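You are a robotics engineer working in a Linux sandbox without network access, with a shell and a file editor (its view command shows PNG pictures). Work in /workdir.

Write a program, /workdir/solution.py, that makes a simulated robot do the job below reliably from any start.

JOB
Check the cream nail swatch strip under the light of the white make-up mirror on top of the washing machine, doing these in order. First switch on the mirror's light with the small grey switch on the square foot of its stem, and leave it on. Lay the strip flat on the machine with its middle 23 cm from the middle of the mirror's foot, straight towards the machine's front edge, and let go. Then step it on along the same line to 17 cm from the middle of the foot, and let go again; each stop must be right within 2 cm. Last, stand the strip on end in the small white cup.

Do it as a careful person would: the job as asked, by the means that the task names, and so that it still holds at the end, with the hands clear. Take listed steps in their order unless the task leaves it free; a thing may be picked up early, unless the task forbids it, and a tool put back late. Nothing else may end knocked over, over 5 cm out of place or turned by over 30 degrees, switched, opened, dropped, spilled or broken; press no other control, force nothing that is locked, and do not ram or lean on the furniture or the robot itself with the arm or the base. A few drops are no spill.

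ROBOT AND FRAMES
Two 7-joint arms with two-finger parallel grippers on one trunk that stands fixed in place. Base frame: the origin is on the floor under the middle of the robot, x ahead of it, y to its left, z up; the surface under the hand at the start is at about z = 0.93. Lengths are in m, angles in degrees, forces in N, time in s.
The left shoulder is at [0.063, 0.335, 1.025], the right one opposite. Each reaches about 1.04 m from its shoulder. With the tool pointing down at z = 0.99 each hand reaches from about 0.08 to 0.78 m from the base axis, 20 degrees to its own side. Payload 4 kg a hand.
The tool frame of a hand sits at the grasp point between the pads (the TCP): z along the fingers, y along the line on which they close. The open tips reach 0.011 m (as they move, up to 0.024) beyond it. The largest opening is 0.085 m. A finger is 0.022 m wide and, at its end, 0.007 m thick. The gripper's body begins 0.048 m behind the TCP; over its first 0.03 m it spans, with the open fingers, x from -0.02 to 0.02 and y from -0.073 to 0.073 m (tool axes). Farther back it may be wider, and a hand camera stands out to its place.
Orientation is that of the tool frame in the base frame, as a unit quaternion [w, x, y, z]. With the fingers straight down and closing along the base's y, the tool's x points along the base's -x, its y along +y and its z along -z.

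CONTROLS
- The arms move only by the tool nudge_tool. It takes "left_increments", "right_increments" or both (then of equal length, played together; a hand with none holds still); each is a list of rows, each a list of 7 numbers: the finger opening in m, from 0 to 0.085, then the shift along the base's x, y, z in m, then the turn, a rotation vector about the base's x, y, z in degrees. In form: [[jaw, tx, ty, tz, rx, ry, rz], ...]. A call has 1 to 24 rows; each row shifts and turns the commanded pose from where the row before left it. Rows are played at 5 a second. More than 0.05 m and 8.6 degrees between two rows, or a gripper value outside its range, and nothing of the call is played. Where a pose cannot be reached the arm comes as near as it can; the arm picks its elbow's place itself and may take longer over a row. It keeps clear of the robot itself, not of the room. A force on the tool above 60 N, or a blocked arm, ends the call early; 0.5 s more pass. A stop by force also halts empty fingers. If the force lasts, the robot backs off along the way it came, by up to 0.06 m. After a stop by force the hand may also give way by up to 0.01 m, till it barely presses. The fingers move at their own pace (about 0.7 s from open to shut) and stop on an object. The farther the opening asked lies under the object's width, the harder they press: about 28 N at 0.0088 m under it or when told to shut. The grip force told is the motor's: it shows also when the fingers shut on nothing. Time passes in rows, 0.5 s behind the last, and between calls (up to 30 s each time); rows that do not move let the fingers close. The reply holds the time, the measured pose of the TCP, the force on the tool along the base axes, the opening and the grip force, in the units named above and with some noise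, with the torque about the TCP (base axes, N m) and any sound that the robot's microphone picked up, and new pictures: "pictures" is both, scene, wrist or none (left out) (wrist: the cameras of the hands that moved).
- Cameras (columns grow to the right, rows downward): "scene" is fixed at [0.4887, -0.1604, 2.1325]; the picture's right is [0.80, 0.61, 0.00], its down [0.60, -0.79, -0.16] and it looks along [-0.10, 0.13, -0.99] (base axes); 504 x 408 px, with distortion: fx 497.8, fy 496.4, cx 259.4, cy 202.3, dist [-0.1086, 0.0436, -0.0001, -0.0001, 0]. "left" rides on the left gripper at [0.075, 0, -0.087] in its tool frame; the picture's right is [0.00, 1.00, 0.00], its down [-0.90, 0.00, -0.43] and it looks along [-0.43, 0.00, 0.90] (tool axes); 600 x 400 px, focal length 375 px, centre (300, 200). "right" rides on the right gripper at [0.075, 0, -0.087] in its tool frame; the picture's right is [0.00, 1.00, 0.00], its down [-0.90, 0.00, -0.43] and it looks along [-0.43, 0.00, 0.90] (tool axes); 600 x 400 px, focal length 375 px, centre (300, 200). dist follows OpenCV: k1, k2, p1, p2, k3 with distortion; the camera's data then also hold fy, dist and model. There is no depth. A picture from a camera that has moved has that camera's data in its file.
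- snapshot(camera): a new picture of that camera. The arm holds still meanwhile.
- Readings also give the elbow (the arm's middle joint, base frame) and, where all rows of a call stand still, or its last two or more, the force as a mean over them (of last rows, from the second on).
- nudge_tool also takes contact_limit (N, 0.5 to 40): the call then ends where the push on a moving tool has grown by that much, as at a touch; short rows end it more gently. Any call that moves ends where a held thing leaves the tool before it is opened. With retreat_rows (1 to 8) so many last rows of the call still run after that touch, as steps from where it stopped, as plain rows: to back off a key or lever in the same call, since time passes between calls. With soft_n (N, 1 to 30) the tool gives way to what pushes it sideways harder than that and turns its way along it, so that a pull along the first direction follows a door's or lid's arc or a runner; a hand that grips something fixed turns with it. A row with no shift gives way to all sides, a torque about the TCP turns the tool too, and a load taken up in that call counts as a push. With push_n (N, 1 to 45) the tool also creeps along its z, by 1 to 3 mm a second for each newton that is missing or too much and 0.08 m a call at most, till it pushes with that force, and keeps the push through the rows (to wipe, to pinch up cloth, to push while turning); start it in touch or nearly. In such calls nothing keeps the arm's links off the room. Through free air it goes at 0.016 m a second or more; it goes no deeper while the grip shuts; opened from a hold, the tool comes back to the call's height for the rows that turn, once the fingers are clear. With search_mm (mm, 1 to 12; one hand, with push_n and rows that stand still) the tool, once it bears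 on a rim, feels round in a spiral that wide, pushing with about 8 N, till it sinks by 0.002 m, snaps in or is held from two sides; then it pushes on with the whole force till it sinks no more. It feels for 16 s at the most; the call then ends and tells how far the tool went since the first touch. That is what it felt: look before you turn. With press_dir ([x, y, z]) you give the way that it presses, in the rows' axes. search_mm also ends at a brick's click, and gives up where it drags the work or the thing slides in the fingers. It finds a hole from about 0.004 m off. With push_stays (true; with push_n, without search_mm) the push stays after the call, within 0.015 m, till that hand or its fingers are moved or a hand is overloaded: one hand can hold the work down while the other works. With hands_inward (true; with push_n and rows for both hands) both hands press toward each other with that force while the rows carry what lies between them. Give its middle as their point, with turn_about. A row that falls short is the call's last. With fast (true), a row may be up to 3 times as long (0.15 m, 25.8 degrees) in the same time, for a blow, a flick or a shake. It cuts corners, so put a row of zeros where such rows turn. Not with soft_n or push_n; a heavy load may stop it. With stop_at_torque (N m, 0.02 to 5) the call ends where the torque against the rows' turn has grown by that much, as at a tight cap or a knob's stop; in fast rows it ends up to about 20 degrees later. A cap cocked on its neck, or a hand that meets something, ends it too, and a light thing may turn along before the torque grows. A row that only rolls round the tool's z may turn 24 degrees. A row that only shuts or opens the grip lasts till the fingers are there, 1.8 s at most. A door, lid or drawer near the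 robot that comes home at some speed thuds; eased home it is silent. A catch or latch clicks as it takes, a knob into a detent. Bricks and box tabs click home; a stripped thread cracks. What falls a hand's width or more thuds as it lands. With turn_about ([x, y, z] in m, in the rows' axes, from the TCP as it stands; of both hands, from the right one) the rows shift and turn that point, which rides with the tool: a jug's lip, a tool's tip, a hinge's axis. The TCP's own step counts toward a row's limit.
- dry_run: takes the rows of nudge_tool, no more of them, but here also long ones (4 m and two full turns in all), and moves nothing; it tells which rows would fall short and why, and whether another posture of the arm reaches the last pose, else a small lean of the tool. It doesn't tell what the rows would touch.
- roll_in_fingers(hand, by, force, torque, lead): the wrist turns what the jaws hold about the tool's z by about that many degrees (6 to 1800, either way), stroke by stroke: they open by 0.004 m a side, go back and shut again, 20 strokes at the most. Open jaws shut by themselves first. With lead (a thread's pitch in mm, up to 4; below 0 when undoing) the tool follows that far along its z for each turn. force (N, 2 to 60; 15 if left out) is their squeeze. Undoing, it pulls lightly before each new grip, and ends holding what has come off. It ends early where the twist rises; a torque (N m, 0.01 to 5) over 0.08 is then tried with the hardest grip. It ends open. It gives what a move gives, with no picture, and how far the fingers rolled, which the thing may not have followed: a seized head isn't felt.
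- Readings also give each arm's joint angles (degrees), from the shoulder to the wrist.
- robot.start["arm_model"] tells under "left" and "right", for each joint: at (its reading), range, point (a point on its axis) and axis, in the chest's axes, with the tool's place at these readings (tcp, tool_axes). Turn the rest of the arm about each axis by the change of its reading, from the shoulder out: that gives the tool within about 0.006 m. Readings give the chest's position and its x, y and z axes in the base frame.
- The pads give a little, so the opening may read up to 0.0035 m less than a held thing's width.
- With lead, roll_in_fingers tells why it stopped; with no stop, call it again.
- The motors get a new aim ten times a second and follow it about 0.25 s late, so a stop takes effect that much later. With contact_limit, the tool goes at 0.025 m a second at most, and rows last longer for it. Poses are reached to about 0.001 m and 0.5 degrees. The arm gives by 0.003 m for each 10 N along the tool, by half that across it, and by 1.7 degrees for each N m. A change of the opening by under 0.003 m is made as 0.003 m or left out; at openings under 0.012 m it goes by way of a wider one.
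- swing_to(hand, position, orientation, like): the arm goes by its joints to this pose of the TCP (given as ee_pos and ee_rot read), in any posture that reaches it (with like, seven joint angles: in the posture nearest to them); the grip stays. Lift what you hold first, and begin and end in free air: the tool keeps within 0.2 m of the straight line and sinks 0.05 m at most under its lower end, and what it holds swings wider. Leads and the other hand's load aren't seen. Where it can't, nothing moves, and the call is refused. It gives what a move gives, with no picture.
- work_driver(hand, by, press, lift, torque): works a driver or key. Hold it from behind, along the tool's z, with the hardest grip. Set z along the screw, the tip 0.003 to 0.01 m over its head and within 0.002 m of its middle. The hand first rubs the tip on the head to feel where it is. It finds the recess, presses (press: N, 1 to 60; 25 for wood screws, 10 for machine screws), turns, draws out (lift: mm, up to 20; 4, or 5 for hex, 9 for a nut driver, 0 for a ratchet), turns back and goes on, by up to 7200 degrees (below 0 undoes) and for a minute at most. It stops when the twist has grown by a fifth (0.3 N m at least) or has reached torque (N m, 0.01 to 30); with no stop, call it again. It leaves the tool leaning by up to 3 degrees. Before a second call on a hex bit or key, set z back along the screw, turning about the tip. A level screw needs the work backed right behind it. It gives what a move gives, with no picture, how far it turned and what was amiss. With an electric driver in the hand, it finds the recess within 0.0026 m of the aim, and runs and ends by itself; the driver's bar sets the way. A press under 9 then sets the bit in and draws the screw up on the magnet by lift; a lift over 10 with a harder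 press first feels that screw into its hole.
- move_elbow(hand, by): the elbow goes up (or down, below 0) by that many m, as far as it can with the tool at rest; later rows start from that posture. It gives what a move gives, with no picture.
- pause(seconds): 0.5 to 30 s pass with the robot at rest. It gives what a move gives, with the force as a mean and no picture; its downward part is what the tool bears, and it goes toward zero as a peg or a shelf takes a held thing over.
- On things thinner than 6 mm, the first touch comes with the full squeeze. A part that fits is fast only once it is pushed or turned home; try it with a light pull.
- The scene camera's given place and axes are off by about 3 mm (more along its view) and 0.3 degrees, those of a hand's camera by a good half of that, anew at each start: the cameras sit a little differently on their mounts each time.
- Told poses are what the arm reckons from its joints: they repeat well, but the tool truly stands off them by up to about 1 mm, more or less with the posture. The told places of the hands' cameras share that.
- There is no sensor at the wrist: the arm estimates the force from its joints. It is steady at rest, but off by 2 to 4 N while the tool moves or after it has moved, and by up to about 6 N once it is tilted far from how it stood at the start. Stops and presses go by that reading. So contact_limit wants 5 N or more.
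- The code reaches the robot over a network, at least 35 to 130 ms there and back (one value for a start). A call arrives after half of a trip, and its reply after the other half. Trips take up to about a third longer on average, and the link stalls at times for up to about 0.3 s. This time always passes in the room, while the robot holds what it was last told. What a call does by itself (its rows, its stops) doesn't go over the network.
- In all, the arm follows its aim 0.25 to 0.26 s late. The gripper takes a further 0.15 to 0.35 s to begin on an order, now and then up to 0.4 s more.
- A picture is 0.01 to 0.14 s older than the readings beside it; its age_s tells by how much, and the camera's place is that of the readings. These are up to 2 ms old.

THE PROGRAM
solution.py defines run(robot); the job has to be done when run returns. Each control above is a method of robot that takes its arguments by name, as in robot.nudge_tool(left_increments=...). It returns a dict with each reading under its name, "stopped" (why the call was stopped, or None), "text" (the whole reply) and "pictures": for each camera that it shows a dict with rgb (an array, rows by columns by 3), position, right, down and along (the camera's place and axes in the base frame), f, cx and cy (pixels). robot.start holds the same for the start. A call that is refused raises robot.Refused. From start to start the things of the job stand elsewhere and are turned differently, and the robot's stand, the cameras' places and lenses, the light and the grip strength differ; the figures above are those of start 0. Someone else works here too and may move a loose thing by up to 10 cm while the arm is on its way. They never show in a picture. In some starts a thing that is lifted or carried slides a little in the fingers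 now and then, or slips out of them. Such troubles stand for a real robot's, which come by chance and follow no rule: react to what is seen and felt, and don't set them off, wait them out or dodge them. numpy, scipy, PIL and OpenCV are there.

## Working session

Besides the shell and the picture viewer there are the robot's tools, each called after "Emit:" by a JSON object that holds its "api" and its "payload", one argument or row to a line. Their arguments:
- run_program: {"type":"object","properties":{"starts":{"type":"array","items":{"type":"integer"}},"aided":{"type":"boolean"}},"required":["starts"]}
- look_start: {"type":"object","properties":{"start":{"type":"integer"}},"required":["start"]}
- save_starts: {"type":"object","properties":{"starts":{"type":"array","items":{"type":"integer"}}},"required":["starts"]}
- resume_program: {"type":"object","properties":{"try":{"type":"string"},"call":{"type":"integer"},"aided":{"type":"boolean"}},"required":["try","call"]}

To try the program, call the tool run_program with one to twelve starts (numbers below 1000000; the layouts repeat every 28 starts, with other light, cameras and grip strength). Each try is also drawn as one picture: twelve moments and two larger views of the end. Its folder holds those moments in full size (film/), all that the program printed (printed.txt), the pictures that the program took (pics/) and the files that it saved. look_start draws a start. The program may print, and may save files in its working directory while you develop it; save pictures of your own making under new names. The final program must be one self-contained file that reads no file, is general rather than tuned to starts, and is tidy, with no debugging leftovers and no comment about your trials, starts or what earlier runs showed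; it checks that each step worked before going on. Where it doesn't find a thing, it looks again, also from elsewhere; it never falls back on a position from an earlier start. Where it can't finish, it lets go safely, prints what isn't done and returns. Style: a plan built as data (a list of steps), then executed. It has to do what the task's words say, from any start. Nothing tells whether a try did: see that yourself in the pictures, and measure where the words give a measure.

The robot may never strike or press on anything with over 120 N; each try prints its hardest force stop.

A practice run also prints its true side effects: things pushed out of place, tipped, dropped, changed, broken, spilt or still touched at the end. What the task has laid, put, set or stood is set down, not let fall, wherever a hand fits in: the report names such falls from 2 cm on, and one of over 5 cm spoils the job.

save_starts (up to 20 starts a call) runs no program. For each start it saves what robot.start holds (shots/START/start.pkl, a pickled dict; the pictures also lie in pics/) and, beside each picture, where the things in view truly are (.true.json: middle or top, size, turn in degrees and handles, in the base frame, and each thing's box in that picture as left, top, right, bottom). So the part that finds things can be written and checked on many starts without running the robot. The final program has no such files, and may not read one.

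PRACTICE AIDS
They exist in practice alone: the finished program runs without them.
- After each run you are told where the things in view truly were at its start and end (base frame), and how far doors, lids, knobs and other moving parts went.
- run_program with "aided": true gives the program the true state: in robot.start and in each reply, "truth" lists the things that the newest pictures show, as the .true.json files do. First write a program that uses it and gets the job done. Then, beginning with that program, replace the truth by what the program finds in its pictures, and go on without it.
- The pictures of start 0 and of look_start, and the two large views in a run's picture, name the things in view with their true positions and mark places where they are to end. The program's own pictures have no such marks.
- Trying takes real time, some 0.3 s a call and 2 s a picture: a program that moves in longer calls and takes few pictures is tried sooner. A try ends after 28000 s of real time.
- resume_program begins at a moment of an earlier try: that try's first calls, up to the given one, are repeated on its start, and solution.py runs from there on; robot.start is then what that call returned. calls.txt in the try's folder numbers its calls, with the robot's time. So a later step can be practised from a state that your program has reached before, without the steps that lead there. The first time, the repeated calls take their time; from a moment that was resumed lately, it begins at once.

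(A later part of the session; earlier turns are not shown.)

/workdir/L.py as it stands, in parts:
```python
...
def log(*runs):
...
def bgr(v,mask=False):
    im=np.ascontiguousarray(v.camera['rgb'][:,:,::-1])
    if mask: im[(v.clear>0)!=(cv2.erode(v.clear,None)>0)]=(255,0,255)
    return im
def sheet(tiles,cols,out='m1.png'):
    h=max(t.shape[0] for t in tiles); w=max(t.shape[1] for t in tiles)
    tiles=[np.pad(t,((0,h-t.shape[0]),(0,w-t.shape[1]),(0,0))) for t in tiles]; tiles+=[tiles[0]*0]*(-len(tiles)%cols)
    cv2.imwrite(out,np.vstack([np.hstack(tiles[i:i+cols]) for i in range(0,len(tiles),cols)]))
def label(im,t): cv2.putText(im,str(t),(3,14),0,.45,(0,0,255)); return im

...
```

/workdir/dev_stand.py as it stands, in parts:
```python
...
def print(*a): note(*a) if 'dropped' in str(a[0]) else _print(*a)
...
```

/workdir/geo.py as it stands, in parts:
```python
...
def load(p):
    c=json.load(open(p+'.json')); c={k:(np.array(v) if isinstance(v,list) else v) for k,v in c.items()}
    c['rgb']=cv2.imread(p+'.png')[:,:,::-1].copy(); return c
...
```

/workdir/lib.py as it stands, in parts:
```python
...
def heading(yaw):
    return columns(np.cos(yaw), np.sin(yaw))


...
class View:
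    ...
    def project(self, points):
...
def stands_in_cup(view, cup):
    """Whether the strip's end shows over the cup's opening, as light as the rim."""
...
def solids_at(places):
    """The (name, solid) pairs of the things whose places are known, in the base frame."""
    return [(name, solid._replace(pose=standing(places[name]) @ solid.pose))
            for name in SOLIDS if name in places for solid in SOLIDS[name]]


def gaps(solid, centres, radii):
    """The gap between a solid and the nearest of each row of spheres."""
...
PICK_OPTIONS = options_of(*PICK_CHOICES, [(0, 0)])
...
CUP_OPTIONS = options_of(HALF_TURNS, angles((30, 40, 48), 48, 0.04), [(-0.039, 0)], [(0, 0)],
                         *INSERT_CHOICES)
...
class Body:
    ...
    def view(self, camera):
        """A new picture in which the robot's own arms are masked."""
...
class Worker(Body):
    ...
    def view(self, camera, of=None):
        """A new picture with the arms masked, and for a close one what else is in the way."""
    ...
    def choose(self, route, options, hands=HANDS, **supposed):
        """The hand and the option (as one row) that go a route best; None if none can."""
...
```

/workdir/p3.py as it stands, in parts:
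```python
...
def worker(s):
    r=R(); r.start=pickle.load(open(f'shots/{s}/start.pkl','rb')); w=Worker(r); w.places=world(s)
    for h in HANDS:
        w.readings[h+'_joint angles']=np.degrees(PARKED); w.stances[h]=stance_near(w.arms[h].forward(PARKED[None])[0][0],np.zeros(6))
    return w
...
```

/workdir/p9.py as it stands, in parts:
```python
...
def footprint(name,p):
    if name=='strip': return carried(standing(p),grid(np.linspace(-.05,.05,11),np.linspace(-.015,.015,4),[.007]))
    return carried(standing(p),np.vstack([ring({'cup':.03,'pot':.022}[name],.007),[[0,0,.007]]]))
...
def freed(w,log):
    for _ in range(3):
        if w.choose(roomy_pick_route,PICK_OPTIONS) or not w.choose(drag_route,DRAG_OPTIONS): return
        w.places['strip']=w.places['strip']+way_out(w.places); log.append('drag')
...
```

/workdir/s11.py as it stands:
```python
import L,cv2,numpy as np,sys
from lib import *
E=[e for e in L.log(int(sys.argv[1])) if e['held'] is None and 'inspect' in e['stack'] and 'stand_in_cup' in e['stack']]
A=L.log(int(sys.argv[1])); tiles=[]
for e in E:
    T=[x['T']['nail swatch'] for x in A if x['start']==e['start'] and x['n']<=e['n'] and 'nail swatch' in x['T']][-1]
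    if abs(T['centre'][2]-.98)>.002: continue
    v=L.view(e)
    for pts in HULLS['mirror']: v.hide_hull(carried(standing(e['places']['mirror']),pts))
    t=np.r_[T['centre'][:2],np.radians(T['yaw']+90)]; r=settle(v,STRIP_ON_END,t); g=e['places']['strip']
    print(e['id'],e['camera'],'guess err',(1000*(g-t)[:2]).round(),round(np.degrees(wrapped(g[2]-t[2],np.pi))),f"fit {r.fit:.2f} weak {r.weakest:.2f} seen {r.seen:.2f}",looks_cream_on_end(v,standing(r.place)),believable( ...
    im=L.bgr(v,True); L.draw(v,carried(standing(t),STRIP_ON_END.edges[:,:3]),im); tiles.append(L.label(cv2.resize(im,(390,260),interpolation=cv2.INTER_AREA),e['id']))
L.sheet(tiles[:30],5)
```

Emit:
{"api": "run_program", "payload": {
  "starts": [14016,14010,14011,14015,14013,14017,14019,14024],
  "aided": true
}}

```text
start 14016: the program ran to its end; ended at 347 s after 160 calls; force stops 0; side effects: none; picture: runs/035_start14016/film.png
truly, at the start (base frame, m): mirror light switch middle [0.766, 0.051, 0.958], turned to -0.0 degrees (shut 0.0, open 24.0); nail swatch middle [0.502, -0.14, 0.937], turned 90.0 degrees; washer top top [0.675, -0.025, 0.93], turned -90.0 degrees; rinsing cup middle [0.786, 0.27, 0.968], turned 167.0 degrees; washer program dial middle [0.336, -0.02, 0.856], turned to -0.0 degrees (shut 0.0, open 315.0); washer soap drawer middle [0.427, 0.191, 0.85], slid to 0.0 (shut 0.0, open 0.2); washer power button middle [0.344, -0.205, 0.84], slid to -0.0 (shut 0.0, open 0.002); make-up mirror head middle [0.729, 0.11, 1.13], turned to 0.0 degrees (shut 0.0, open 60.0); washer start button middle [0.344, -0.31, 0.84], slid to -0.0 (shut 0.0, open 0.002); make-up mirror lid middle [0.699, 0.048, 0.956], turned to -0.0 degrees (shut 0.0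, open 92.0)
truly, at the end (base frame, m): mirror light switch middle [0.766, 0.052, 0.958], turned to 23.8 degrees (shut 0.0, open 24.0); nail swatch middle [0.718, 0.256, 0.98], turned -133.0 degrees; washer top top [0.675, -0.025, 0.93], turned -90.0 degrees; rinsing cup middle [0.786, 0.27, 0.968], turned 167.0 degrees; lint screen middle [0.5, -0.54, 0.954], turned 0.0 degrees; dryer water tank middle [0.418, -0.482, 0.848], slid to 0.0 (shut 0.0, open 0.2); washer start button middle [0.344, -0.31, 0.84], slid to -0.0 (shut 0.0, open 0.002); washer power button middle [0.344, -0.205, 0.84], slid to -0.0 (shut 0.0, open 0.002); lint ball middle [0.47, -0.7, 0.935], turned 150.0 degrees; washer soap drawer middle [0.427, 0.191, 0.85], slid to 0.0 (shut 0.0, open 0.2); lint ball middle [0.44, -0.74, 0.935], turned 0.0 degrees; dryer program dial middle [0.336, -0.695, 0.856], turned to -0.0 degrees (shut 0.0, open 315.0)
truly, parts that move: mirror light switch turns from 0 (shut) to 24 (open) degrees: -0 at the start, -0 to 24 on the way, 23.8 at the end; washer program dial turns from 0 (shut) to 315 (open) degrees: -0 at the start, -0 to -0 on the way, -0 at the end; washer soap drawer slides from 0 (shut) to 200 (open) mm: 0 at the start, 0 to 0 on the way, 0 at the end; washer power button slides from 0 (shut) to 2 (open) mm: -0 at the start, -0 to -0 on the way, -0 at the end; make-up mirror head turns from 0 (shut) to 60 (open) degrees: 0 at the start, 0 to 0 on the way, 0 at the end; washer start button slides from 0 (shut) to 2 (open) mm: -0 at the start, -0 to -0 on the way, -0 at the end; make-up mirror lid turns from 0 (shut) to 92 (open) degrees: -0 at the start, -0 to -0 on the way, -0 at the end; dryer water tank slides from 0 (shut) to 200 (open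) mm: 0 at the start, 0 to 0 on the way, 0 at the end
SB stand the strip on end in the cup: the strip isn't where it was expected
SB stand the strip on end in the cup: there is no way to the strip
SB stand the strip on end in the cup: there is no way to the strip
SB stand the strip on end in the cup: the strip isn't where it was expected
SB stand the strip on end in the cup: the strip isn't where it was expected
SB stand the strip on end in the cup: the strip isn't where it was expected
SB stand the strip on end in the cup: there is no way to the strip
SB stand the strip on end in the cup: there is no way to the strip
SB stand the strip on end in the cup: there is no way to the strip
SB stand the strip on end in the cup: there is no way to the strip
SB stand the strip on end in the cup: there is no way to the strip
Not done: stand the strip on end in the cup

start 14010: the program ran to its end; ended at 281 s after 126 calls; force stops 0; side effects: none; picture: runs/035_start14010/film.png
truly, at the start (base frame, m): mirror light switch middle [0.891, -0.113, 0.958], turned to -0.0 degrees (shut 0.0, open 24.0); nail swatch middle [0.526, -0.194, 0.937], turned 90.0 degrees; washer top top [0.725, -0.025, 0.93], turned -90.0 degrees; rinsing cup middle [0.779, 0.148, 0.968], turned 166.0 degrees; washer power button middle [0.394, -0.205, 0.84], slid to -0.0 (shut 0.0, open 0.002); washer soap drawer middle [0.477, 0.191, 0.85], slid to 0.0 (shut 0.0, open 0.2); washer program dial middle [0.386, -0.02, 0.856], turned to -0.0 degrees (shut 0.0, open 315.0); washer start button middle [0.394, -0.31, 0.84], slid to -0.0 (shut 0.0, open 0.002)
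truly, at the end (base frame, m): mirror light switch middle [0.891, -0.111, 0.958], turned to 24.0 degrees (shut 0.0, open 24.0); nail swatch middle [0.784, 0.15, 0.989], turned 110.0 degrees; washer top top [0.725, -0.025, 0.93], turned -90.0 degrees; rinsing cup middle [0.78, 0.148, 0.968], turned 166.0 degrees; lint screen middle [0.55, -0.54, 0.954], turned 0.0 degrees; washer start button middle [0.394, -0.31, 0.84], slid to -0.0 (shut 0.0, open 0.002); dryer water tank middle [0.468, -0.482, 0.848], slid to 0.0 (shut 0.0, open 0.2); washer power button middle [0.394, -0.205, 0.84], slid to -0.0 (shut 0.0, open 0.002); lint ball middle [0.52, -0.7, 0.935], turned 150.0 degrees; washer soap drawer middle [0.477, 0.191, 0.85], slid to 0.0 (shut 0.0, open 0.2); dryer program dial middle [0.386, -0.695, 0.856], turned to -0.0 degrees (shut 0.0, open 315.0); lint ball middle [0.49, -0.74, 0.935], turned 0.0 degrees; water heater dial middle [0.535, 0.748, 0.96], turned to 90.0 degrees (shut 0.0, open 180.0)
truly, parts that move: mirror light switch turns from 0 (shut) to 24 (open) degrees: -0 at the start, -0 to 24 on the way, 24 at the end; washer power button slides from 0 (shut) to 2 (open) mm: -0 at the start, -0 to -0 on the way, -0 at the end; washer soap drawer slides from 0 (shut) to 200 (open) mm: 0 at the start, 0 to 0 on the way, 0 at the end; washer program dial turns from 0 (shut) to 315 (open) degrees: -0 at the start, -0 to -0 on the way, -0 at the end; washer start button slides from 0 (shut) to 2 (open) mm: -0 at the start, -0 to -0 on the way, -0 at the end; water heater dial turns from 0 (shut) to 180 (open) degrees: 90 at the start, 90 to 90 on the way, 90 at the end; dryer water tank slides from 0 (shut) to 200 (open) mm: 0 at the start, 0 to 0 on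 the way, 0 at the end; make-up mirror head turns from 0 (shut) to 60 (open) degrees: 0 at the start, 0 to 0 on the way, 0 at the end
SB stand the strip on end in the cup: the strip isn't seen in the cup

start 14011: the program ran to its end; ended at 334 s after 142 calls; force stops 0; side effects: none; picture: runs/035_start14011/film.png
truly, at the start (base frame, m): mirror light switch middle [0.775, 0.012, 0.958], turned to -0.0 degrees (shut 0.0, open 24.0); nail swatch middle [0.418, -0.206, 0.937], turned 90.0 degrees; washer top top [0.675, -0.025, 0.93], turned -90.0 degrees; rinsing cup middle [0.652, 0.167, 0.968], turned -67.0 degrees; washer program dial middle [0.336, -0.02, 0.856], turned to -0.0 degrees (shut 0.0, open 315.0); washer power button middle [0.344, -0.205, 0.84], slid to -0.0 (shut 0.0, open 0.002); washer soap drawer middle [0.427, 0.191, 0.85], slid to 0.0 (shut 0.0, open 0.2); make-up mirror head middle [0.738, 0.071, 1.13], turned to 0.0 degrees (shut 0.0, open 60.0); washer start button middle [0.344, -0.31, 0.84], slid to -0.0 (shut 0.0, open 0.002); make-up mirror lid middle [0.708, 0.009, 0.956], turned to -0.0 degrees (shut 0.0, open 92.0)
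truly, at the end (base frame, m): mirror light switch middle [0.774, 0.012, 0.958], turned to 24.0 degrees (shut 0.0, open 24.0); nail swatch middle [0.586, 0.149, 0.98], turned -136.0 degrees; washer top top [0.675, -0.025, 0.93], turned -90.0 degrees; rinsing cup middle [0.652, 0.167, 0.968], turned -67.0 degrees; lint screen middle [0.5, -0.54, 0.954], turned 0.0 degrees; dryer water tank middle [0.418, -0.482, 0.848], slid to 0.0 (shut 0.0, open 0.2); washer soap drawer middle [0.427, 0.191, 0.85], slid to 0.0 (shut 0.0, open 0.2); dryer program dial middle [0.336, -0.695, 0.856], turned to -0.0 degrees (shut 0.0, open 315.0); gel polish pot middle [0.699, -0.31, 0.939], turned 0.0 degrees
truly, parts that move: mirror light switch turns from 0 (shut) to 24 (open) degrees: -0 at the start, -0 to 24 on the way, 24 at the end; washer program dial turns from 0 (shut) to 315 (open) degrees: -0 at the start, -0 to -0 on the way, -0 at the end; washer power button slides from 0 (shut) to 2 (open) mm: -0 at the start, -0 to -0 on the way, -0 at the end; washer soap drawer slides from 0 (shut) to 200 (open) mm: 0 at the start, 0 to 0 on the way, 0 at the end; make-up mirror head turns from 0 (shut) to 60 (open) degrees: 0 at the start, 0 to 0 on the way, 0 at the end; washer start button slides from 0 (shut) to 2 (open) mm: -0 at the start, -0 to -0 on the way, -0 at the end; make-up mirror lid turns from 0 (shut) to 92 (open) degrees: -0 at the start, -0 to -0 on the way, -0 at the end; dryer water tank slides from 0 (shut) to 200 (open) mm: 0 at the start, 0 to 0 on the way, 0 at the end
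SB stand the strip on end in the cup: the strip isn't where it was expected
SB stand the strip on end in the cup: the strip isn't where it was expected
SB stand the strip on end in the cup: the strip isn't where it was expected
SB stand the strip on end in the cup: there is no way to the strip
SB stand the strip on end in the cup: the strip isn't where it was expected
SB stand the strip on end in the cup: there is no way to the strip
SB stand the strip on end in the cup: there is no way to the strip
SB stand the strip on end in the cup: there is no way to the strip
SB stand the strip on end in the cup: there is no way to the strip
SB stand the strip on end in the cup: there is no way to the strip
SB stand the strip on end in the cup: there is no way to the strip
Not done: stand the strip on end in the cup

start 14015: the program ran to its end; ended at 429 s after 81 calls; force stops 0; side effects: none; picture: runs/035_start14015/film.png
truly, at the start (base frame, m): mirror light switch middle [0.78, -0.113, 0.958], turned to -0.0 degrees (shut 0.0, open 24.0); nail swatch middle [0.526, -0.113, 0.937], turned 90.0 degrees; washer top top [0.675, 0.025, 0.93], turned -90.0 degrees; rinsing cup middle [0.652, 0.18, 0.968], turned 108.0 degrees; washer power button middle [0.344, -0.155, 0.84], slid to -0.0 (shut 0.0, open 0.002); washer start button middle [0.344, -0.26, 0.84], slid to -0.0 (shut 0.0, open 0.002); gel polish pot middle [0.62, -0.223, 0.939], turned 0.0 degrees; washer program dial middle [0.336, 0.03, 0.856], turned to -0.0 degrees (shut 0.0, open 315.0); washer soap drawer middle [0.427, 0.241, 0.85], slid to 0.0 (shut 0.0, open 0.2); make-up mirror head middle [0.743, -0.054, 1.13], turned to 0.0 degrees (shut 0.0, open 60.0); make-up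 mirror lid middle [0.713, -0.116, 0.956], turned to -0.0 degrees (shut 0.0, open 92.0); dryer water tank middle [0.418, -0.432, 0.848], slid to 0.0 (shut 0.0, open 0.2)
truly, at the end (base frame, m): mirror light switch middle [0.78, -0.114, 0.958], turned to 23.9 degrees (shut 0.0, open 24.0); nail swatch middle [0.633, 0.139, 0.937], turned 62.0 degrees; washer top top [0.675, 0.025, 0.93], turned -90.0 degrees; rinsing cup middle [0.652, 0.18, 0.968], turned 108.0 degrees; lint screen middle [0.5, -0.49, 0.954], turned 0.0 degrees; dryer water tank middle [0.418, -0.432, 0.848], slid to 0.0 (shut 0.0, open 0.2); lint ball middle [0.47, -0.65, 0.935], turned 150.0 degrees; washer soap drawer middle [0.427, 0.241, 0.85], slid to 0.0 (shut 0.0, open 0.2); dryer program dial middle [0.336, -0.645, 0.856], turned to -0.0 degrees (shut 0.0, open 315.0); gel polish pot middle [0.62, -0.223, 0.939], turned 0.0 degrees
truly, parts that move: mirror light switch turns from 0 (shut) to 24 (open) degrees: -0 at the start, -0 to 23.9 on the way, 23.9 at the end; washer power button slides from 0 (shut) to 2 (open) mm: -0 at the start, -0 to -0 on the way, -0 at the end; washer start button slides from 0 (shut) to 2 (open) mm: -0 at the start, -0 to -0 on the way, -0 at the end; washer program dial turns from 0 (shut) to 315 (open) degrees: -0 at the start, -0 to -0 on the way, -0 at the end; washer soap drawer slides from 0 (shut) to 200 (open) mm: 0 at the start, 0 to 0 on the way, 0 at the end; make-up mirror head turns from 0 (shut) to 60 (open) degrees: 0 at the start, 0 to 0 on the way, 0 at the end; make-up mirror lid turns from 0 (shut) to 92 (open) degrees: -0 at the start, -0 to -0 on the way, -0 at the end; dryer water tank slides from 0 (shut) to 200 (open) mm: 0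 at the start, 0 to 0 on the way, 0 at the end
SB stand the strip on end in the cup: stopped in row 8 (left hand): the held thing left the tool; the commanded pose is now the measured one
SB stand the strip on end in the cup: there is no way to the strip
SB stand the strip on end in the cup: there is no way to the strip
SB stand the strip on end in the cup: there is no way to the strip
SB stand the strip on end in the cup: there is no way to the strip
SB stand the strip on end in the cup: there is no way to the strip
SB stand the strip on end in the cup: there is no way to the strip
SB stand the strip on end in the cup: there is no way to the strip
SB stand the strip on end in the cup: there is no way to the strip
SB stand the strip on end in the cup: there is no way to the strip
SB stand the strip on end in the cup: there is no way to the strip
Not done: stand the strip on end in the cup

start 14013: the program ran to its end; ended at 378 s after 171 calls; force stops 0; side effects: none; picture: runs/035_start14013/film.png
truly, at the start (base frame, m): mirror light switch middle [0.684, -0.096, 0.958], turned to -0.0 degrees (shut 0.0, open 24.0); nail swatch middle [0.633, -0.155, 0.937], turned 90.0 degrees; washer top top [0.675, -0.025, 0.93], turned -90.0 degrees; rinsing cup middle [0.436, 0.208, 0.968], turned 159.0 degrees; make-up mirror head middle [0.647, -0.037, 1.13], turned to 0.0 degrees (shut 0.0, open 60.0); washer power button middle [0.344, -0.205, 0.84], slid to -0.0 (shut 0.0, open 0.002); washer program dial middle [0.336, -0.02, 0.856], turned to -0.0 degrees (shut 0.0, open 315.0); washer soap drawer middle [0.427, 0.191, 0.85], slid to 0.0 (shut 0.0, open 0.2); make-up mirror lid middle [0.617, -0.099, 0.956], turned to -0.0 degrees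 (shut 0.0, open 92.0); washer start button middle [0.344, -0.31, 0.84], slid to -0.0 (shut 0.0, open 0.002); make-up mirror middle [0.647, -0.063, 1.03], turned 0.0 degrees
truly, at the end (base frame, m): mirror light switch middle [0.684, -0.094, 0.958], turned to 24.0 degrees (shut 0.0, open 24.0); nail swatch middle [0.434, 0.205, 0.989], turned -100.0 degrees; washer top top [0.675, -0.025, 0.93], turned -90.0 degrees; rinsing cup middle [0.436, 0.208, 0.968], turned 159.0 degrees; lint screen middle [0.5, -0.54, 0.954], turned 0.0 degrees; dryer water tank middle [0.418, -0.482, 0.848], slid to 0.0 (shut 0.0, open 0.2); lint ball middle [0.47, -0.7, 0.935], turned 150.0 degrees; washer soap drawer middle [0.427, 0.191, 0.85], slid to 0.0 (shut 0.0, open 0.2); dryer program dial middle [0.336, -0.695, 0.856], turned to -0.0 degrees (shut 0.0, open 315.0); lint ball middle [0.57, -0.73, 0.935], turned 100.0 degrees
truly, parts that move: mirror light switch turns from 0 (shut) to 24 (open) degrees: -0 at the start, -0 to 24 on the way, 24 at the end; make-up mirror head turns from 0 (shut) to 60 (open) degrees: 0 at the start, 0 to 0 on the way, 0 at the end; washer power button slides from 0 (shut) to 2 (open) mm: -0 at the start, -0 to -0 on the way, -0 at the end; washer program dial turns from 0 (shut) to 315 (open) degrees: -0 at the start, -0 to -0 on the way, -0 at the end; washer soap drawer slides from 0 (shut) to 200 (open) mm: 0 at the start, 0 to 0 on the way, 0 at the end; make-up mirror lid turns from 0 (shut) to 92 (open) degrees: -0 at the start, -0 to -0 on the way, -0 at the end; washer start button slides from 0 (shut) to 2 (open) mm: -0 at the start, -0 to -0 on the way, -0 at the end; dryer water tank slides from 0 (shut) to 200 (open) mm: 0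 at the start, 0 to 0 on the way, 0 at the end
SB stand the strip on end in the cup: stopped in row 13 (left hand): the held thing left the tool; the commanded pose is now the measured one
SB stand the strip on end in the cup: the strip isn't where it was expected
SB stand the strip on end in the cup: the strip isn't where it was expected

start 14017: the program ran to its end; ended at 298 s after 135 calls; force stops 0; side effects: none; picture: runs/035_start14017/film.png
truly, at the start (base frame, m): mirror light switch middle [0.739, -0.021, 0.958], turned to -0.0 degrees (shut 0.0, open 24.0); nail swatch middle [0.348, -0.25, 0.937], turned 90.0 degrees; washer top top [0.625, -0.025, 0.93], turned -90.0 degrees; rinsing cup middle [0.359, 0.081, 0.968], turned 112.0 degrees; gel polish pot middle [0.521, -0.31, 0.939], turned 0.0 degrees; washer power button middle [0.294, -0.205, 0.84], slid to -0.0 (shut 0.0, open 0.002); make-up mirror head middle [0.702, 0.038, 1.13], turned to 0.0 degrees (shut 0.0, open 60.0); washer start button middle [0.294, -0.31, 0.84], slid to -0.0 (shut 0.0, open 0.002); washer soap drawer middle [0.377, 0.191, 0.85], slid to 0.0 (shut 0.0, open 0.2); washer program dial middle [0.286, -0.02, 0.856], turned to -0.0 degrees (shut 0.0, open 315.0); make-up mirror lid middle [0.672, -0.024, 0.956], turned to -0.0 degrees (shut 0.0, open 92.0)
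truly, at the end (base frame, m): mirror light switch middle [0.739, -0.019, 0.958], turned to 24.0 degrees (shut 0.0, open 24.0); nail swatch middle [0.36, 0.081, 0.989], turned -171.0 degrees; washer top top [0.625, -0.025, 0.93], turned -90.0 degrees; rinsing cup middle [0.359, 0.081, 0.968], turned 112.0 degrees; lint screen middle [0.45, -0.54, 0.954], turned 0.0 degrees; gel polish pot middle [0.521, -0.31, 0.939], turned 0.0 degrees; dryer water tank middle [0.368, -0.482, 0.848], slid to 0.0 (shut 0.0, open 0.2); washer soap drawer middle [0.377, 0.191, 0.85], slid to 0.0 (shut 0.0, open 0.2); lint ball middle [0.39, -0.74, 0.935], turned 0.0 degrees; dryer program dial middle [0.286, -0.695, 0.856], turned to -0.0 degrees (shut 0.0, open 315.0)
truly, parts that move: mirror light switch turns from 0 (shut) to 24 (open) degrees: -0 at the start, -0 to 24 on the way, 24 at the end; washer power button slides from 0 (shut) to 2 (open) mm: -0 at the start, -0 to -0 on the way, -0 at the end; make-up mirror head turns from 0 (shut) to 60 (open) degrees: 0 at the start, 0 to 0 on the way, 0 at the end; washer start button slides from 0 (shut) to 2 (open) mm: -0 at the start, -0 to -0 on the way, -0 at the end; washer soap drawer slides from 0 (shut) to 200 (open) mm: 0 at the start, 0 to 0 on the way, 0 at the end; washer program dial turns from 0 (shut) to 315 (open) degrees: -0 at the start, -0 to -0 on the way, -0 at the end; make-up mirror lid turns from 0 (shut) to 92 (open) degrees: -0 at the start, -0 to -0 on the way, -0 at the end; dryer water tank slides from 0 (shut) to 200 (open) mm: 0 at the start, 0 to 0 on the way, 0 at the end
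SB stand the strip on end in the cup: the strip isn't where it was expected

start 14019: the program ran to its end; ended at 310 s after 144 calls; force stops 0; side effects: none; picture: runs/035_start14019/film.png
truly, at the start (base frame, m): mirror light switch middle [0.818, -0.123, 0.958], turned to -0.0 degrees (shut 0.0, open 24.0); nail swatch middle [0.44, -0.041, 0.937], turned 90.0 degrees; washer top top [0.625, -0.075, 0.93], turned -90.0 degrees; rinsing cup middle [0.498, 0.135, 0.968], turned 165.0 degrees; washer soap drawer middle [0.377, 0.141, 0.85], slid to 0.0 (shut 0.0, open 0.2); washer program dial middle [0.286, -0.07, 0.856], turned to -0.0 degrees (shut 0.0, open 315.0); gel polish pot middle [0.57, -0.265, 0.939], turned 0.0 degrees; washer power button middle [0.294, -0.255, 0.84], slid to -0.0 (shut 0.0, open 0.002); washer start button middle [0.294, -0.36, 0.84], slid to -0.0 (shut 0.0, open 0.002)
truly, at the end (base frame, m): mirror light switch middle [0.818, -0.122, 0.958], turned to 24.0 degrees (shut 0.0, open 24.0); nail swatch middle [0.498, 0.135, 0.989], turned -51.0 degrees; washer top top [0.625, -0.075, 0.93], turned -90.0 degrees; rinsing cup middle [0.498, 0.135, 0.968], turned 166.0 degrees; lint screen middle [0.45, -0.59, 0.954], turned 0.0 degrees; dryer water tank middle [0.368, -0.532, 0.848], slid to 0.0 (shut 0.0, open 0.2); gel polish pot middle [0.57, -0.265, 0.939], turned 0.0 degrees; lint ball middle [0.42, -0.75, 0.935], turned 150.0 degrees; washer soap drawer middle [0.377, 0.141, 0.85], slid to 0.0 (shut 0.0, open 0.2); lint ball middle [0.39, -0.79, 0.935], turned 0.0 degrees; dryer program dial middle [0.286, -0.745, 0.856], turned to -0.0 degrees (shut 0.0, open 315.0)
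truly, parts that move: mirror light switch turns from 0 (shut) to 24 (open) degrees: -0 at the start, -0 to 24 on the way, 24 at the end; washer soap drawer slides from 0 (shut) to 200 (open) mm: 0 at the start, 0 to 0 on the way, 0 at the end; washer program dial turns from 0 (shut) to 315 (open) degrees: -0 at the start, -0 to -0 on the way, -0 at the end; washer power button slides from 0 (shut) to 2 (open) mm: -0 at the start, -0 to -0 on the way, -0 at the end; washer start button slides from 0 (shut) to 2 (open) mm: -0 at the start, -0 to -0 on the way, -0 at the end; dryer water tank slides from 0 (shut) to 200 (open) mm: 0 at the start, 0 to 0 on the way, 0 at the end; dryer program dial turns from 0 (shut) to 315 (open) degrees: -0 at the start, -0 to -0 on the way, -0 at the end; make-up mirror head turns from 0 (shut) to 60 (open) degrees: 0 at the start, 0 to 0 on the way, 0 at the end
SB stand the strip on end in the cup: the strip isn't where it was expected
SB stand the strip on end in the cup: the strip isn't where it was expected

start 14024: the program ran to its end; ended at 272 s after 129 calls; force stops 0; side effects: none; picture: runs/035_start14024/film.png
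truly, at the start (base frame, m): mirror light switch middle [0.717, 0.082, 0.958], turned to -0.0 degrees (shut 0.0, open 24.0); nail swatch middle [0.402, -0.006, 0.937], turned 90.0 degrees; washer top top [0.625, -0.075, 0.93], turned -90.0 degrees; rinsing cup middle [0.367, 0.225, 0.968], turned -45.0 degrees; make-up mirror head middle [0.68, 0.141, 1.13], turned to 0.0 degrees (shut 0.0, open 60.0); washer program dial middle [0.286, -0.07, 0.856], turned to -0.0 degrees (shut 0.0, open 315.0); washer soap drawer middle [0.377, 0.141, 0.85], slid to 0.0 (shut 0.0, open 0.2); make-up mirror lid middle [0.65, 0.079, 0.956], turned to -0.0 degrees (shut 0.0, open 92.0); gel polish pot middle [0.57, -0.305, 0.939], turned 0.0 degrees; make-up mirror middle [0.68, 0.115, 1.03], turned 0.0 degrees; washer power button middle [0.294, -0.255, 0.84], slid to -0.0 (shut 0.0, open 0.002)
truly, at the end (base frame, m): mirror light switch middle [0.717, 0.084, 0.958], turned to 24.0 degrees (shut 0.0, open 24.0); nail swatch middle [0.362, 0.225, 0.989], turned 10.0 degrees; washer top top [0.625, -0.075, 0.93], turned -90.0 degrees; rinsing cup middle [0.367, 0.225, 0.968], turned -45.0 degrees; lint screen middle [0.45, -0.59, 0.954], turned 0.0 degrees; dryer water tank middle [0.368, -0.532, 0.848], slid to 0.0 (shut 0.0, open 0.2); gel polish pot middle [0.57, -0.305, 0.939], turned 0.0 degrees; water heater dial middle [0.435, 0.698, 0.96], turned to 90.0 degrees (shut 0.0, open 180.0); washer soap drawer middle [0.377, 0.141, 0.85], slid to 0.0 (shut 0.0, open 0.2); dryer program dial middle [0.286, -0.745, 0.856], turned to -0.0 degrees (shut 0.0, open 315.0); make-up mirror head middle [0.68, 0.141, 1.13], turned to 0.0 degrees (shut 0.0, open 60.0)
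truly, parts that move: mirror light switch turns from 0 (shut) to 24 (open) degrees: -0 at the start, -0 to 24 on the way, 24 at the end; make-up mirror head turns from 0 (shut) to 60 (open) degrees: 0 at the start, 0 to 0 on the way, 0 at the end; washer program dial turns from 0 (shut) to 315 (open) degrees: -0 at the start, -0 to -0 on the way, -0 at the end; washer soap drawer slides from 0 (shut) to 200 (open) mm: 0 at the start, 0 to 0 on the way, 0 at the end; make-up mirror lid turns from 0 (shut) to 92 (open) degrees: -0 at the start, -0 to -0 on the way, -0 at the end; washer power button slides from 0 (shut) to 2 (open) mm: -0 at the start, -0 to -0 on the way, -0 at the end; water heater dial turns from 0 (shut) to 180 (open) degrees: 90 at the start, 90 to 90 on the way, 90 at the end; washer start button slides from 0 (shut) to 2 (open) mm: -0 at the start, -0 to -0 on the way, -0 at the end
```

```bash
cd /workdir && cp final_v5.py solution.py
```

```text
(no output)
```

```bash
cd /workdir && export OMP_NUM_THREADS=1 && md5sum solution.py final_v5.py && for s in 14016 14011; do echo == $s; sed -n '/DROP/,$p' runs/035_start$s/dev.txt | grep -E "look |inspect|choose|Setback|sees_" | sed -E 's/machine.*\| strip/strip/; s/Setback while trying to stand the strip on end in the cup/SB/' | cut -c1-130 | uniq | head -44; done; echo == 14015; tail -n 22 runs/035_start14015/dev.txt | cut -c1-260
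```

```text
017989f2777224e55b386b964ce48b22  solution.py
017989f2777224e55b386b964ce48b22  final_v5.py
== 14016
SB: dropped
  -> look 1.4s ('strip [0.558 0.088] 0.0 e[-160.1 -168.5]', {'strip'})
  -> look 1.5s ('strip [0.558 0.088] 0.0 e[-160.1 -168.5]', {'strip'})
  -> look 1.1s ('strip [0.558 0.088] 0.0 e[-160.1 -168.5]', {'strip'})
  -> look 1.3s ('strip [0.558 0.088] 0.0 e[-160.1 -168.5]', {'strip'})
  -> look 1.2s ('strip [0.558 0.088] 0.0 e[-160.1 -168.5]', {'strip'})
  -> sees_strip_in_cup 0.6s False
  -> look 1.7s ('strip [0.717 0.254] -45.0 e[-0.5 -1.8]', set())
  -> choose 1.3s ('left', array([[ 0.    ,  0.6981, -0.039 ,  0.    , -0.6981, -3.1416, -0.06  ]]))
SB: the strip isn't where it was expected
  -> look 1.8s ('strip [0.717 0.254] -45.0 e[-0.5 -1.8]', {'strip'})
  -> look 1.9s ('strip [0.717 0.254] -45.0 e[-0.5 -1.8]', {'strip'})
  -> look 1.5s ('strip [0.717 0.254] -45.0 e[-0.5 -1.8]', {'strip'})
  -> look 1.6s ('strip [ 0.586 -0.339] -122.7 e[-131.7 -595. ]', set())
  -> choose 2.1s None
SB: there is no way to the strip
  -> look 2.3s ('strip [ 0.586 -0.339] -122.7 e[-131.7 -595. ]', {'strip'})
  -> look 1.9s ('strip [ 0.586 -0.339] -122.7 e[-131.7 -595. ]', {'strip'})
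  -> look 1.5s ('strip [ 0.586 -0.339] -122.7 e[-131.7 -595. ]', {'strip'})
  -> look 1.5s ('strip [ 0.387 -0.318] -73.6 e[-330.9 -573.5]', set())
  -> choose 3.0s None
SB: there is no way to the strip
  -> look 2.5s ('strip [ 0.387 -0.318] -73.6 e[-330.9 -573.5]', {'strip'})
  -> look 1.9s ('strip [ 0.387 -0.318] -73.6 e[-330.9 -573.5]', {'strip'})
  -> look 1.5s ('strip [ 0.387 -0.318] -73.6 e[-330.9 -573.5]', {'strip'})
  -> look 1.4s ('strip [ 0.394 -0.314] -50.4 e[-323.7 -569.5]', set())
  -> choose 3.1s ('left', array([[ 0.    ,  0.6981, -0.039 ,  0.    ,  0.3491,  3.1416,  0.06  ]]))
SB: the strip isn't where it was expected
  -> look 1.8s ('strip [ 0.394 -0.314] -50.4 e[-323.7 -569.5]', {'strip'})
  -> look 1.4s ('strip [ 0.394 -0.314] -50.4 e[-323.7 -569.5]', {'strip'})
  -> look 1.4s ('strip [ 0.363 -0.343] 82.0 e[-355.2 -598.5]', set())
  -> choose 3.8s ('left', array([[-3.1416,  0.5236, -0.039 ,  0.    , -0.6981, -3.1416, -0.06  ]]))
SB: the strip isn't where it was expected
  -> look 1.9s ('strip [ 0.363 -0.343] 82.0 e[-355.2 -598.5]', {'strip'})
  -> look 1.6s ('strip [ 0.363 -0.343] 82.0 e[-355.2 -598.5]', {'strip'})
  -> look 1.7s ('strip [ 0.356 -0.238] 0.8 e[-362.4 -493.8]', set())
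  -> choose 2.7s ('left', array([[ 0.    ,  0.8378, -0.039 ,  0.    ,  0.3491,  3.1416,  0.06  ]]))
SB: the strip isn't where it was expected
  -> look 1.8s ('strip [ 0.365 -0.386] 6.1 e[-353.3 -641.6]', set())
  -> choose 1.4s None
SB: there is no way to the strip
  -> look 0.9s ('strip [ 0.365 -0.386] 6.1 e[-353.3 -641.6]', set())
  -> choose 1.3s None
SB: there is no way to the strip
== 14011
SB: dropped
  -> look 1.5s ('strip [0.572 0.041] -0.2 e[ -14.3 -107.7]', {'strip'})
  -> look 1.2s ('strip [0.572 0.041] -0.2 e[ -14.3 -107.7]', {'strip'})
  -> look 1.2s ('strip [0.67  0.241] -126.5 e[84.  92.3]', set())
  -> choose 0.5s None
  -> choose 1.3s ('left', array([[0.    , 0.2618, 0.02  , 0.    ]]))
  -> choose 1.5s ('left', array([[ 0.    ,  0.5236, -0.039 ,  0.    , -1.0472, -3.1416, -0.06  ]]))
  -> choose 10.4s ('left', array([[0.    , 0.2618, 0.02  , 0.    , 0.    ]]))
  -> choose 10.3s ('left', array([[0.    , 0.2618, 0.02  , 0.    , 0.    ]]))
SB: the strip isn't where it was expected
  -> look 1.5s ('strip [0.67  0.241] -126.5 e[84.  92.3]', {'strip'})
  -> look 1.3s ('strip [0.67  0.241] -126.5 e[84.  92.3]', {'strip'})
  -> look 1.2s ('strip [0.67  0.241] -126.5 e[84.  92.3]', {'strip'})
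  -> look 1.1s ('strip [0.67  0.241] -126.5 e[84.  92.3]', {'strip'})
  -> look 1.3s ('strip [0.67  0.241] -126.5 e[84.  92.3]', {'strip'})
  -> look 1.2s ('strip [0.67  0.241] -126.5 e[84.  92.3]', {'strip'})
  -> sees_strip_in_cup 0.7s False
  -> look 1.8s ('strip [0.591 0.147] -45.0 e[ 5.4 -2.4]', set())
  -> choose 1.7s ('left', array([[ 0.    ,  0.8378, -0.039 ,  0.    , -0.6981, -3.1416, -0.06  ]]))
SB: the strip isn't where it was expected
  -> look 1.8s ('strip [0.591 0.147] -45.0 e[ 5.4 -2.4]', {'strip'})
  -> look 1.8s ('strip [ 0.524 -0.383] -88.8 e[ -61.9 -531.9]', set())
  -> choose 3.2s ('right', array([[ 0.    ,  0.8378, -0.039 ,  0.    ,  0.    , -3.1416, -0.06  ]]))
SB: the strip isn't where it was expected
  -> look 1.7s ('strip [ 0.524 -0.383] -88.8 e[ -61.9 -531.9]', {'strip'})
  -> look 1.8s ('strip [0.837 0.183] -94.1 e[250.7  33.9]', set())
  -> choose 1.4s None
SB: there is no way to the strip
  -> look 2.4s ('strip [0.837 0.183] -94.1 e[250.7  33.9]', {'strip'})
  -> look 1.8s ('strip [0.837 0.183] -94.1 e[250.7  33.9]', {'strip'})
  -> look 1.5s ('strip [0.837 0.183] -94.1 e[250.7  33.9]', {'strip'})
  -> look 1.6s ('strip [0.837 0.183] -94.1 e[250.7  33.9]', {'strip'})
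  -> look 1.6s ('strip [0.592 0.146] -49.1 e[ 6.1 -2.6]', set())
  -> choose 2.2s ('left', array([[ 0.    ,  0.8378, -0.039 ,  0.    , -1.3963, -3.1416, -0.06  ]]))
SB: the strip isn't where it was expected
  -> look 2.0s ('strip [0.592 0.146] -49.1 e[ 6.1 -2.6]', {'strip'})
  -> look 1.8s ('strip [ 0.838 -0.385] 31.4 e[ 252.1 -533.9]', set())
  -> choose 1.8s None
SB: there is no way to the strip
  -> look 0.9s ('strip [ 0.838 -0.385] 31.4 e[ 252.1 -533.9]', set())
  -> choose 1.9s None
SB: there is no way to the strip
  -> look 0.9s ('strip [ 0.838 -0.385] 31.4 e[ 252.1 -533.9]', set())
  -> choose 1.8s None
== 14015
  81 snap scene {'mirror': [0.743, -0.082], 'strip': [0.633, 0.139, 0.937], 'cup': [0.652, 0.18, 0.968], 'pot': [0.62, -0.223, 0.939]} (62.0, 178)
  -> has_left 0.3s ('mirror', False)
  -> has_left 0.0s ('pot', False)
  -> has_left 0.0s ('cup', False)
  -> has_left 0.4s ('strip', False)
  -> look 0.8s ('machine [0.352 0.029] 0.0 | mirror [ 0.743 -0.075] -0.9 e[0.4 6.9] | pot [ 0.623 -0.218] 0.0 e[2.6 5.2] | cup [0.652 0.178] 0.0 e[-0.1 -1.6] | strip [0.634 0.141] -26.7 e[1.4 1.8]', set())
  -> choose 0.8s None
  -> choose 1.4s None
  -> choose 0.9s None
  -> choose 1.7s ('left', array([[ 0.    ,  0.8378, -0.039 ,  0.    , -0.6981, -3.1416, -0.06  ]]))
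  -> choose 22.0s None
  -> choose 2.1s ('right', array([[ 0.    ,  0.8378, -0.039 ,  0.    ,  0.6981, -3.1416,  0.06  ]]))
  -> choose 22.2s None
  -> choose 3.2s ('left', array([[ 0.    ,  0.5236, -0.039 ,  0.    ,  0.6981,  3.1416,  0.06  ]]))
  -> choose 22.6s None
  -> choose 3.0s ('left', array([[ 0.    ,  0.6981, -0.039 ,  0.    , -0.6981, -3.1416,  0.06  ]]))
  -> choose 23.3s None
  -> choose 2.5s ('left', array([[ 0.    ,  0.8378, -0.039 ,  0.    , -1.3963, -3.1416, -0.06  ]]))
  -> choose 21.0s None
  -> choose 0.6s None
Setback while trying to stand the strip on end in the cup: there is no way to the strip
Not done: stand the strip on end in the cup
```

```bash
cd /workdir && export OMP_NUM_THREADS=1 && cat > s14.py <<'E'
import L,cv2,numpy as np,pickle
from lib import *
tiles=[]
for st,sel in(('14015',lambda A:[A[-1]]),('14010',lambda A:[e for e in A if 'sees_strip_in_cup' in e['stack']][-9:])):
    A=pickle.load(open(f'runs/035_start{st}/log.pkl','rb'))
    for e in sel(A):
        v=L.view(e); c=np.r_[e['places']['cup'][:2],.98]; u,w,d=v.project(c[None]); r=v.camera['f']*.11/d[0]; k=300/(2*r)
        im=cv2.warpAffine(L.bgr(v,True),np.array([[k,0,150-k*u[0]],[0,k,150-k*w[0]]]),(300,300),flags=cv2.INTER_CUBIC)
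        tiles.append(L.label(im,f"{st}:{e['n']}{e['camera'][0]} {stands_in_cup(v,e['places']['cup'])}"))
    print(A[-1]['T'].get('nail swatch'),A[-1]['places'])
L.sheet(tiles,5)
E
python s14.py; python brief.py 35 14010 | tail -1 | cut -c1-900
```

```text
{'name': 'nail swatch', 'centre': [0.633, 0.139, 0.937], 'size': [0.03, 0.1, 0.014], 'yaw': 62.0, 'tilt': 178, 'foot_top_z': [0.928, 0.945]} {'machine': array([0.35165541, 0.02910541, 0.00063291]), 'mirror': array([ 0.74342818, -0.07512182, -0.01571429]), 'pot': array([ 0.62256135, -0.21778865,  0.        ]), 'cup': array([0.6518835, 0.1784335, 0.       ]), 'strip': array([ 0.63440081,  0.14075081, -0.46645592]), 'stop': array([ 0.57336536, -0.07922892,  0.00063291])}
{'name': 'nail swatch', 'centre': [0.784, 0.15, 0.989], 'size': [0.03, 0.1, 0.014], 'yaw': 110.0, 'tilt': 90, 'foot_top_z': [0.939, 1.039]} {'machine': array([ 0.40480541, -0.02619459,  0.00126582]), 'mirror': array([ 0.85787818, -0.07862182,  0.00714286]), 'pot': array([ 0.82561135, -0.30938865,  0.        ]), 'cup': array([0.78068967, 0.14948967, 0.        ]), 'strip': array([0.66162345, 0.17342345, 2.16533503]), 'stop': array([ 0.68790689, -0.08283691,  0.00126582])}
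 34:Cleft,0.,0.8378,-0.039,0.,-0.6981,-3.1416,-0.06 34:Cleft,0.,0.8378,-0.039,0.,-0.6981,-3.1416,-0.06 36:strip 0.0 e[-3.9 1.2] 43:Cleft,-0.6981,-3.1416,-0.06 47:cup 0.0 e[0.7 0.6] 53:K WHILE TRYING TO STAND THE STRIP ON END IN THE CUP: DROPPED 63:Cright,0.,0.8378,-0.039,0.,0.3491,-3.1416,0.06 63:Cright,0.,0.8378,-0.039,0.,0.3491,-3.1416,0.06 65:strip 40.8 e[24.5 17.2] 72:Cright,0.3491,-3.1416,0.06 75:cup 0.0 e[-1.  3.3] 79:low 0.0079 99:incup False 99:THE STRIP ON END IN THE CUP: THE STRIP ISN'T SEEN IN THE CUP 103:Cleft,0.,0.8378,-0.039,0.,0.3491,3.1416,0.06 103:Cleft,0.,0.8378,-0.039,0.,0.3491,3.1416,0.06 105:strip 124.1 e[-1.4 4.4] 112:Cleft,0.3491,3.1416,-0.06 115:cup 0.0 e[1.7 1.5] 119:low 0.0065 126:incup True DONE
```

View /workdir/m1.png

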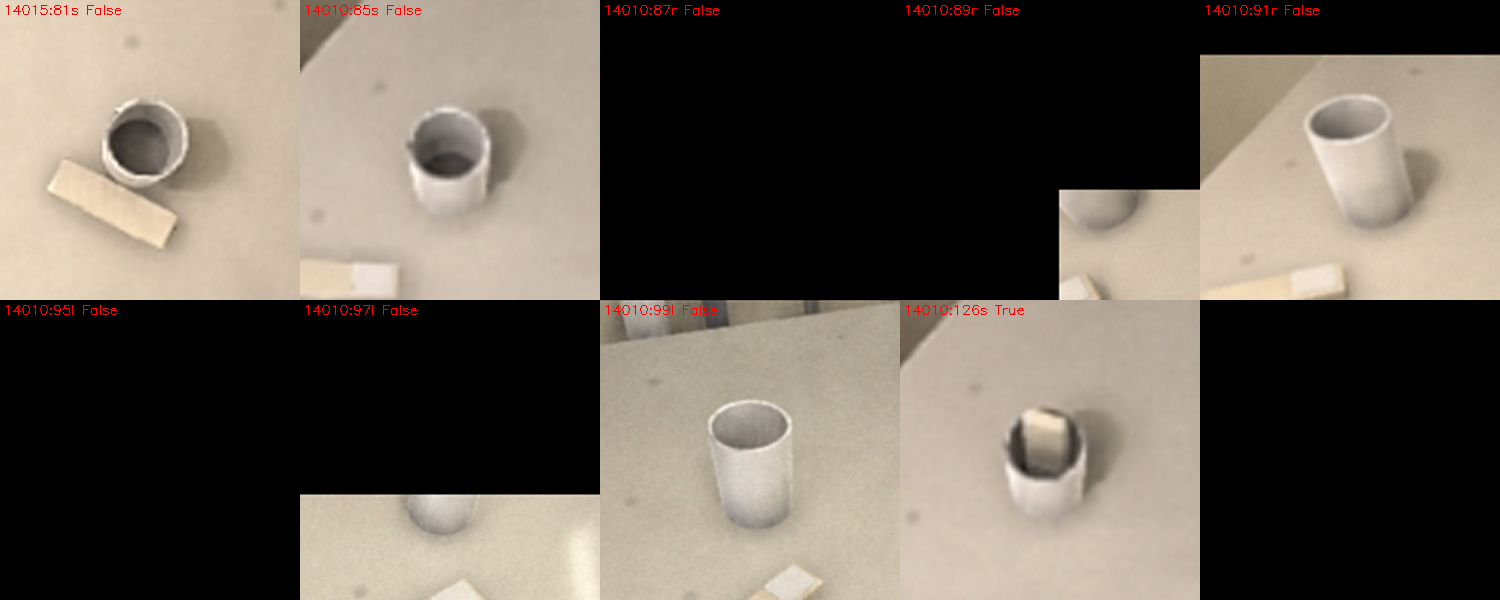

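```bash
cd /workdir && export OMP_NUM_THREADS=1 && sed -i 's/L.sheet(tiles\[:30\],5)/L.sheet(tiles[:20],5)/; s/^    im=L.bgr(v,True); L.draw/    if r.seen>.1: im=L.bgr(v,True); L.draw/' s11.py && python s11.py 35 | grep -v "seen 0.00"
```

```text
35/14010:65 right guess err [9. 4.] -89 fit 0.82 weak 0.74 seen 1.00 True True
35/14011:106 left guess err [ 5. -2.] 1 fit 0.62 weak 0.23 seen 1.00 False False
35/14011:132 left guess err [ 6. -3.] -3 fit 0.62 weak 0.27 seen 1.00 False False
35/14016:93 left guess err [-1. -2.] -2 fit 0.65 weak 0.29 seen 1.00 False False
35/14017:115 right guess err [-2.  3.] -1 fit 0.60 weak 0.29 seen 1.00 True True
35/14019:66 right guess err [16. 16.] 46 fit 0.76 weak 0.57 seen 1.00 True True
35/14019:106 left guess err [ 4. -1.] 0 fit 0.67 weak 0.43 seen 1.00 False False
35/14019:120 right guess err [16. 16.] 46 fit 0.73 weak 0.50 seen 1.00 True True
35/14019:125 left guess err [0. 2.] -2 fit 0.68 weak 0.49 seen 1.00 True True
35/14024:107 right guess err [-1. -1.] 15 fit 0.76 weak 0.56 seen 1.00 True True
35/14024:109 right guess err [-4.  1.] -2 fit 0.63 weak 0.35 seen 1.00 True True
```

View /workdir/m1.png

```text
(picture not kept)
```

```bash
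cd /workdir && export OMP_NUM_THREADS=1 && cat > s15.py <<'E'
"""a strip lying close beside the cup: can it be got free?"""
from p9 import *
def case(s,seed):
    rng=np.random.default_rng([s,seed]); w=worker(s); P=w.places
    while True:
        p=np.r_[P['cup'][:2]+rng.uniform(.045,.075)*heading(rng.uniform(0,7)),rng.uniform(-1.6,1.6)]
        pts=footprint('strip',p); x,y=p[:2]-P['machine'][:2]
        if x>.02 and abs(y)<.3 and all(gaps(so,pts[None],0)[0]>0.0003 for n,so in solids_at(P) if n!='machine'): P['strip']=p; return w
def job(a):
    w=case(*a); P=w.places; p0=P['strip'].copy(); log=[]
    if w.choose(cup_route,CUP_OPTIONS): return a,'direct',None
    freed(w,log)
    return a,('free' if w.choose(pick_route,PICK_OPTIONS) else 'STUCK')+str(len(log)),(p0[:2]-P['cup'][:2]).round(3).tolist()+[round(np.degrees(p0[2]))]
if __name__=='__main__':
    import collections
    with Pool(2) as p: R=p.map(job,[(s,k) for k in range(int(sys.argv[1]),int(sys.argv[2])) for s in range(28)],1)
    print(collections.Counter(r[1] for r in R)); [print(r) for r in R if 'STUCK' in r[1]]
E
time timeout 500 python s15.py 0 3
```

```text
Counter({'direct': 54, 'free0': 17, 'free1': 10, 'STUCK3': 2, 'STUCK0': 1})
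((15, 0), 'STUCK3', [0.051, -0.054, 63])
((16, 0), 'STUCK0', [0.068, -0.021, -84])
((11, 1), 'STUCK3', [0.05, 0.009, 77])
real	2m16.663s
user	4m29.869s
sys	0m0.520s
```

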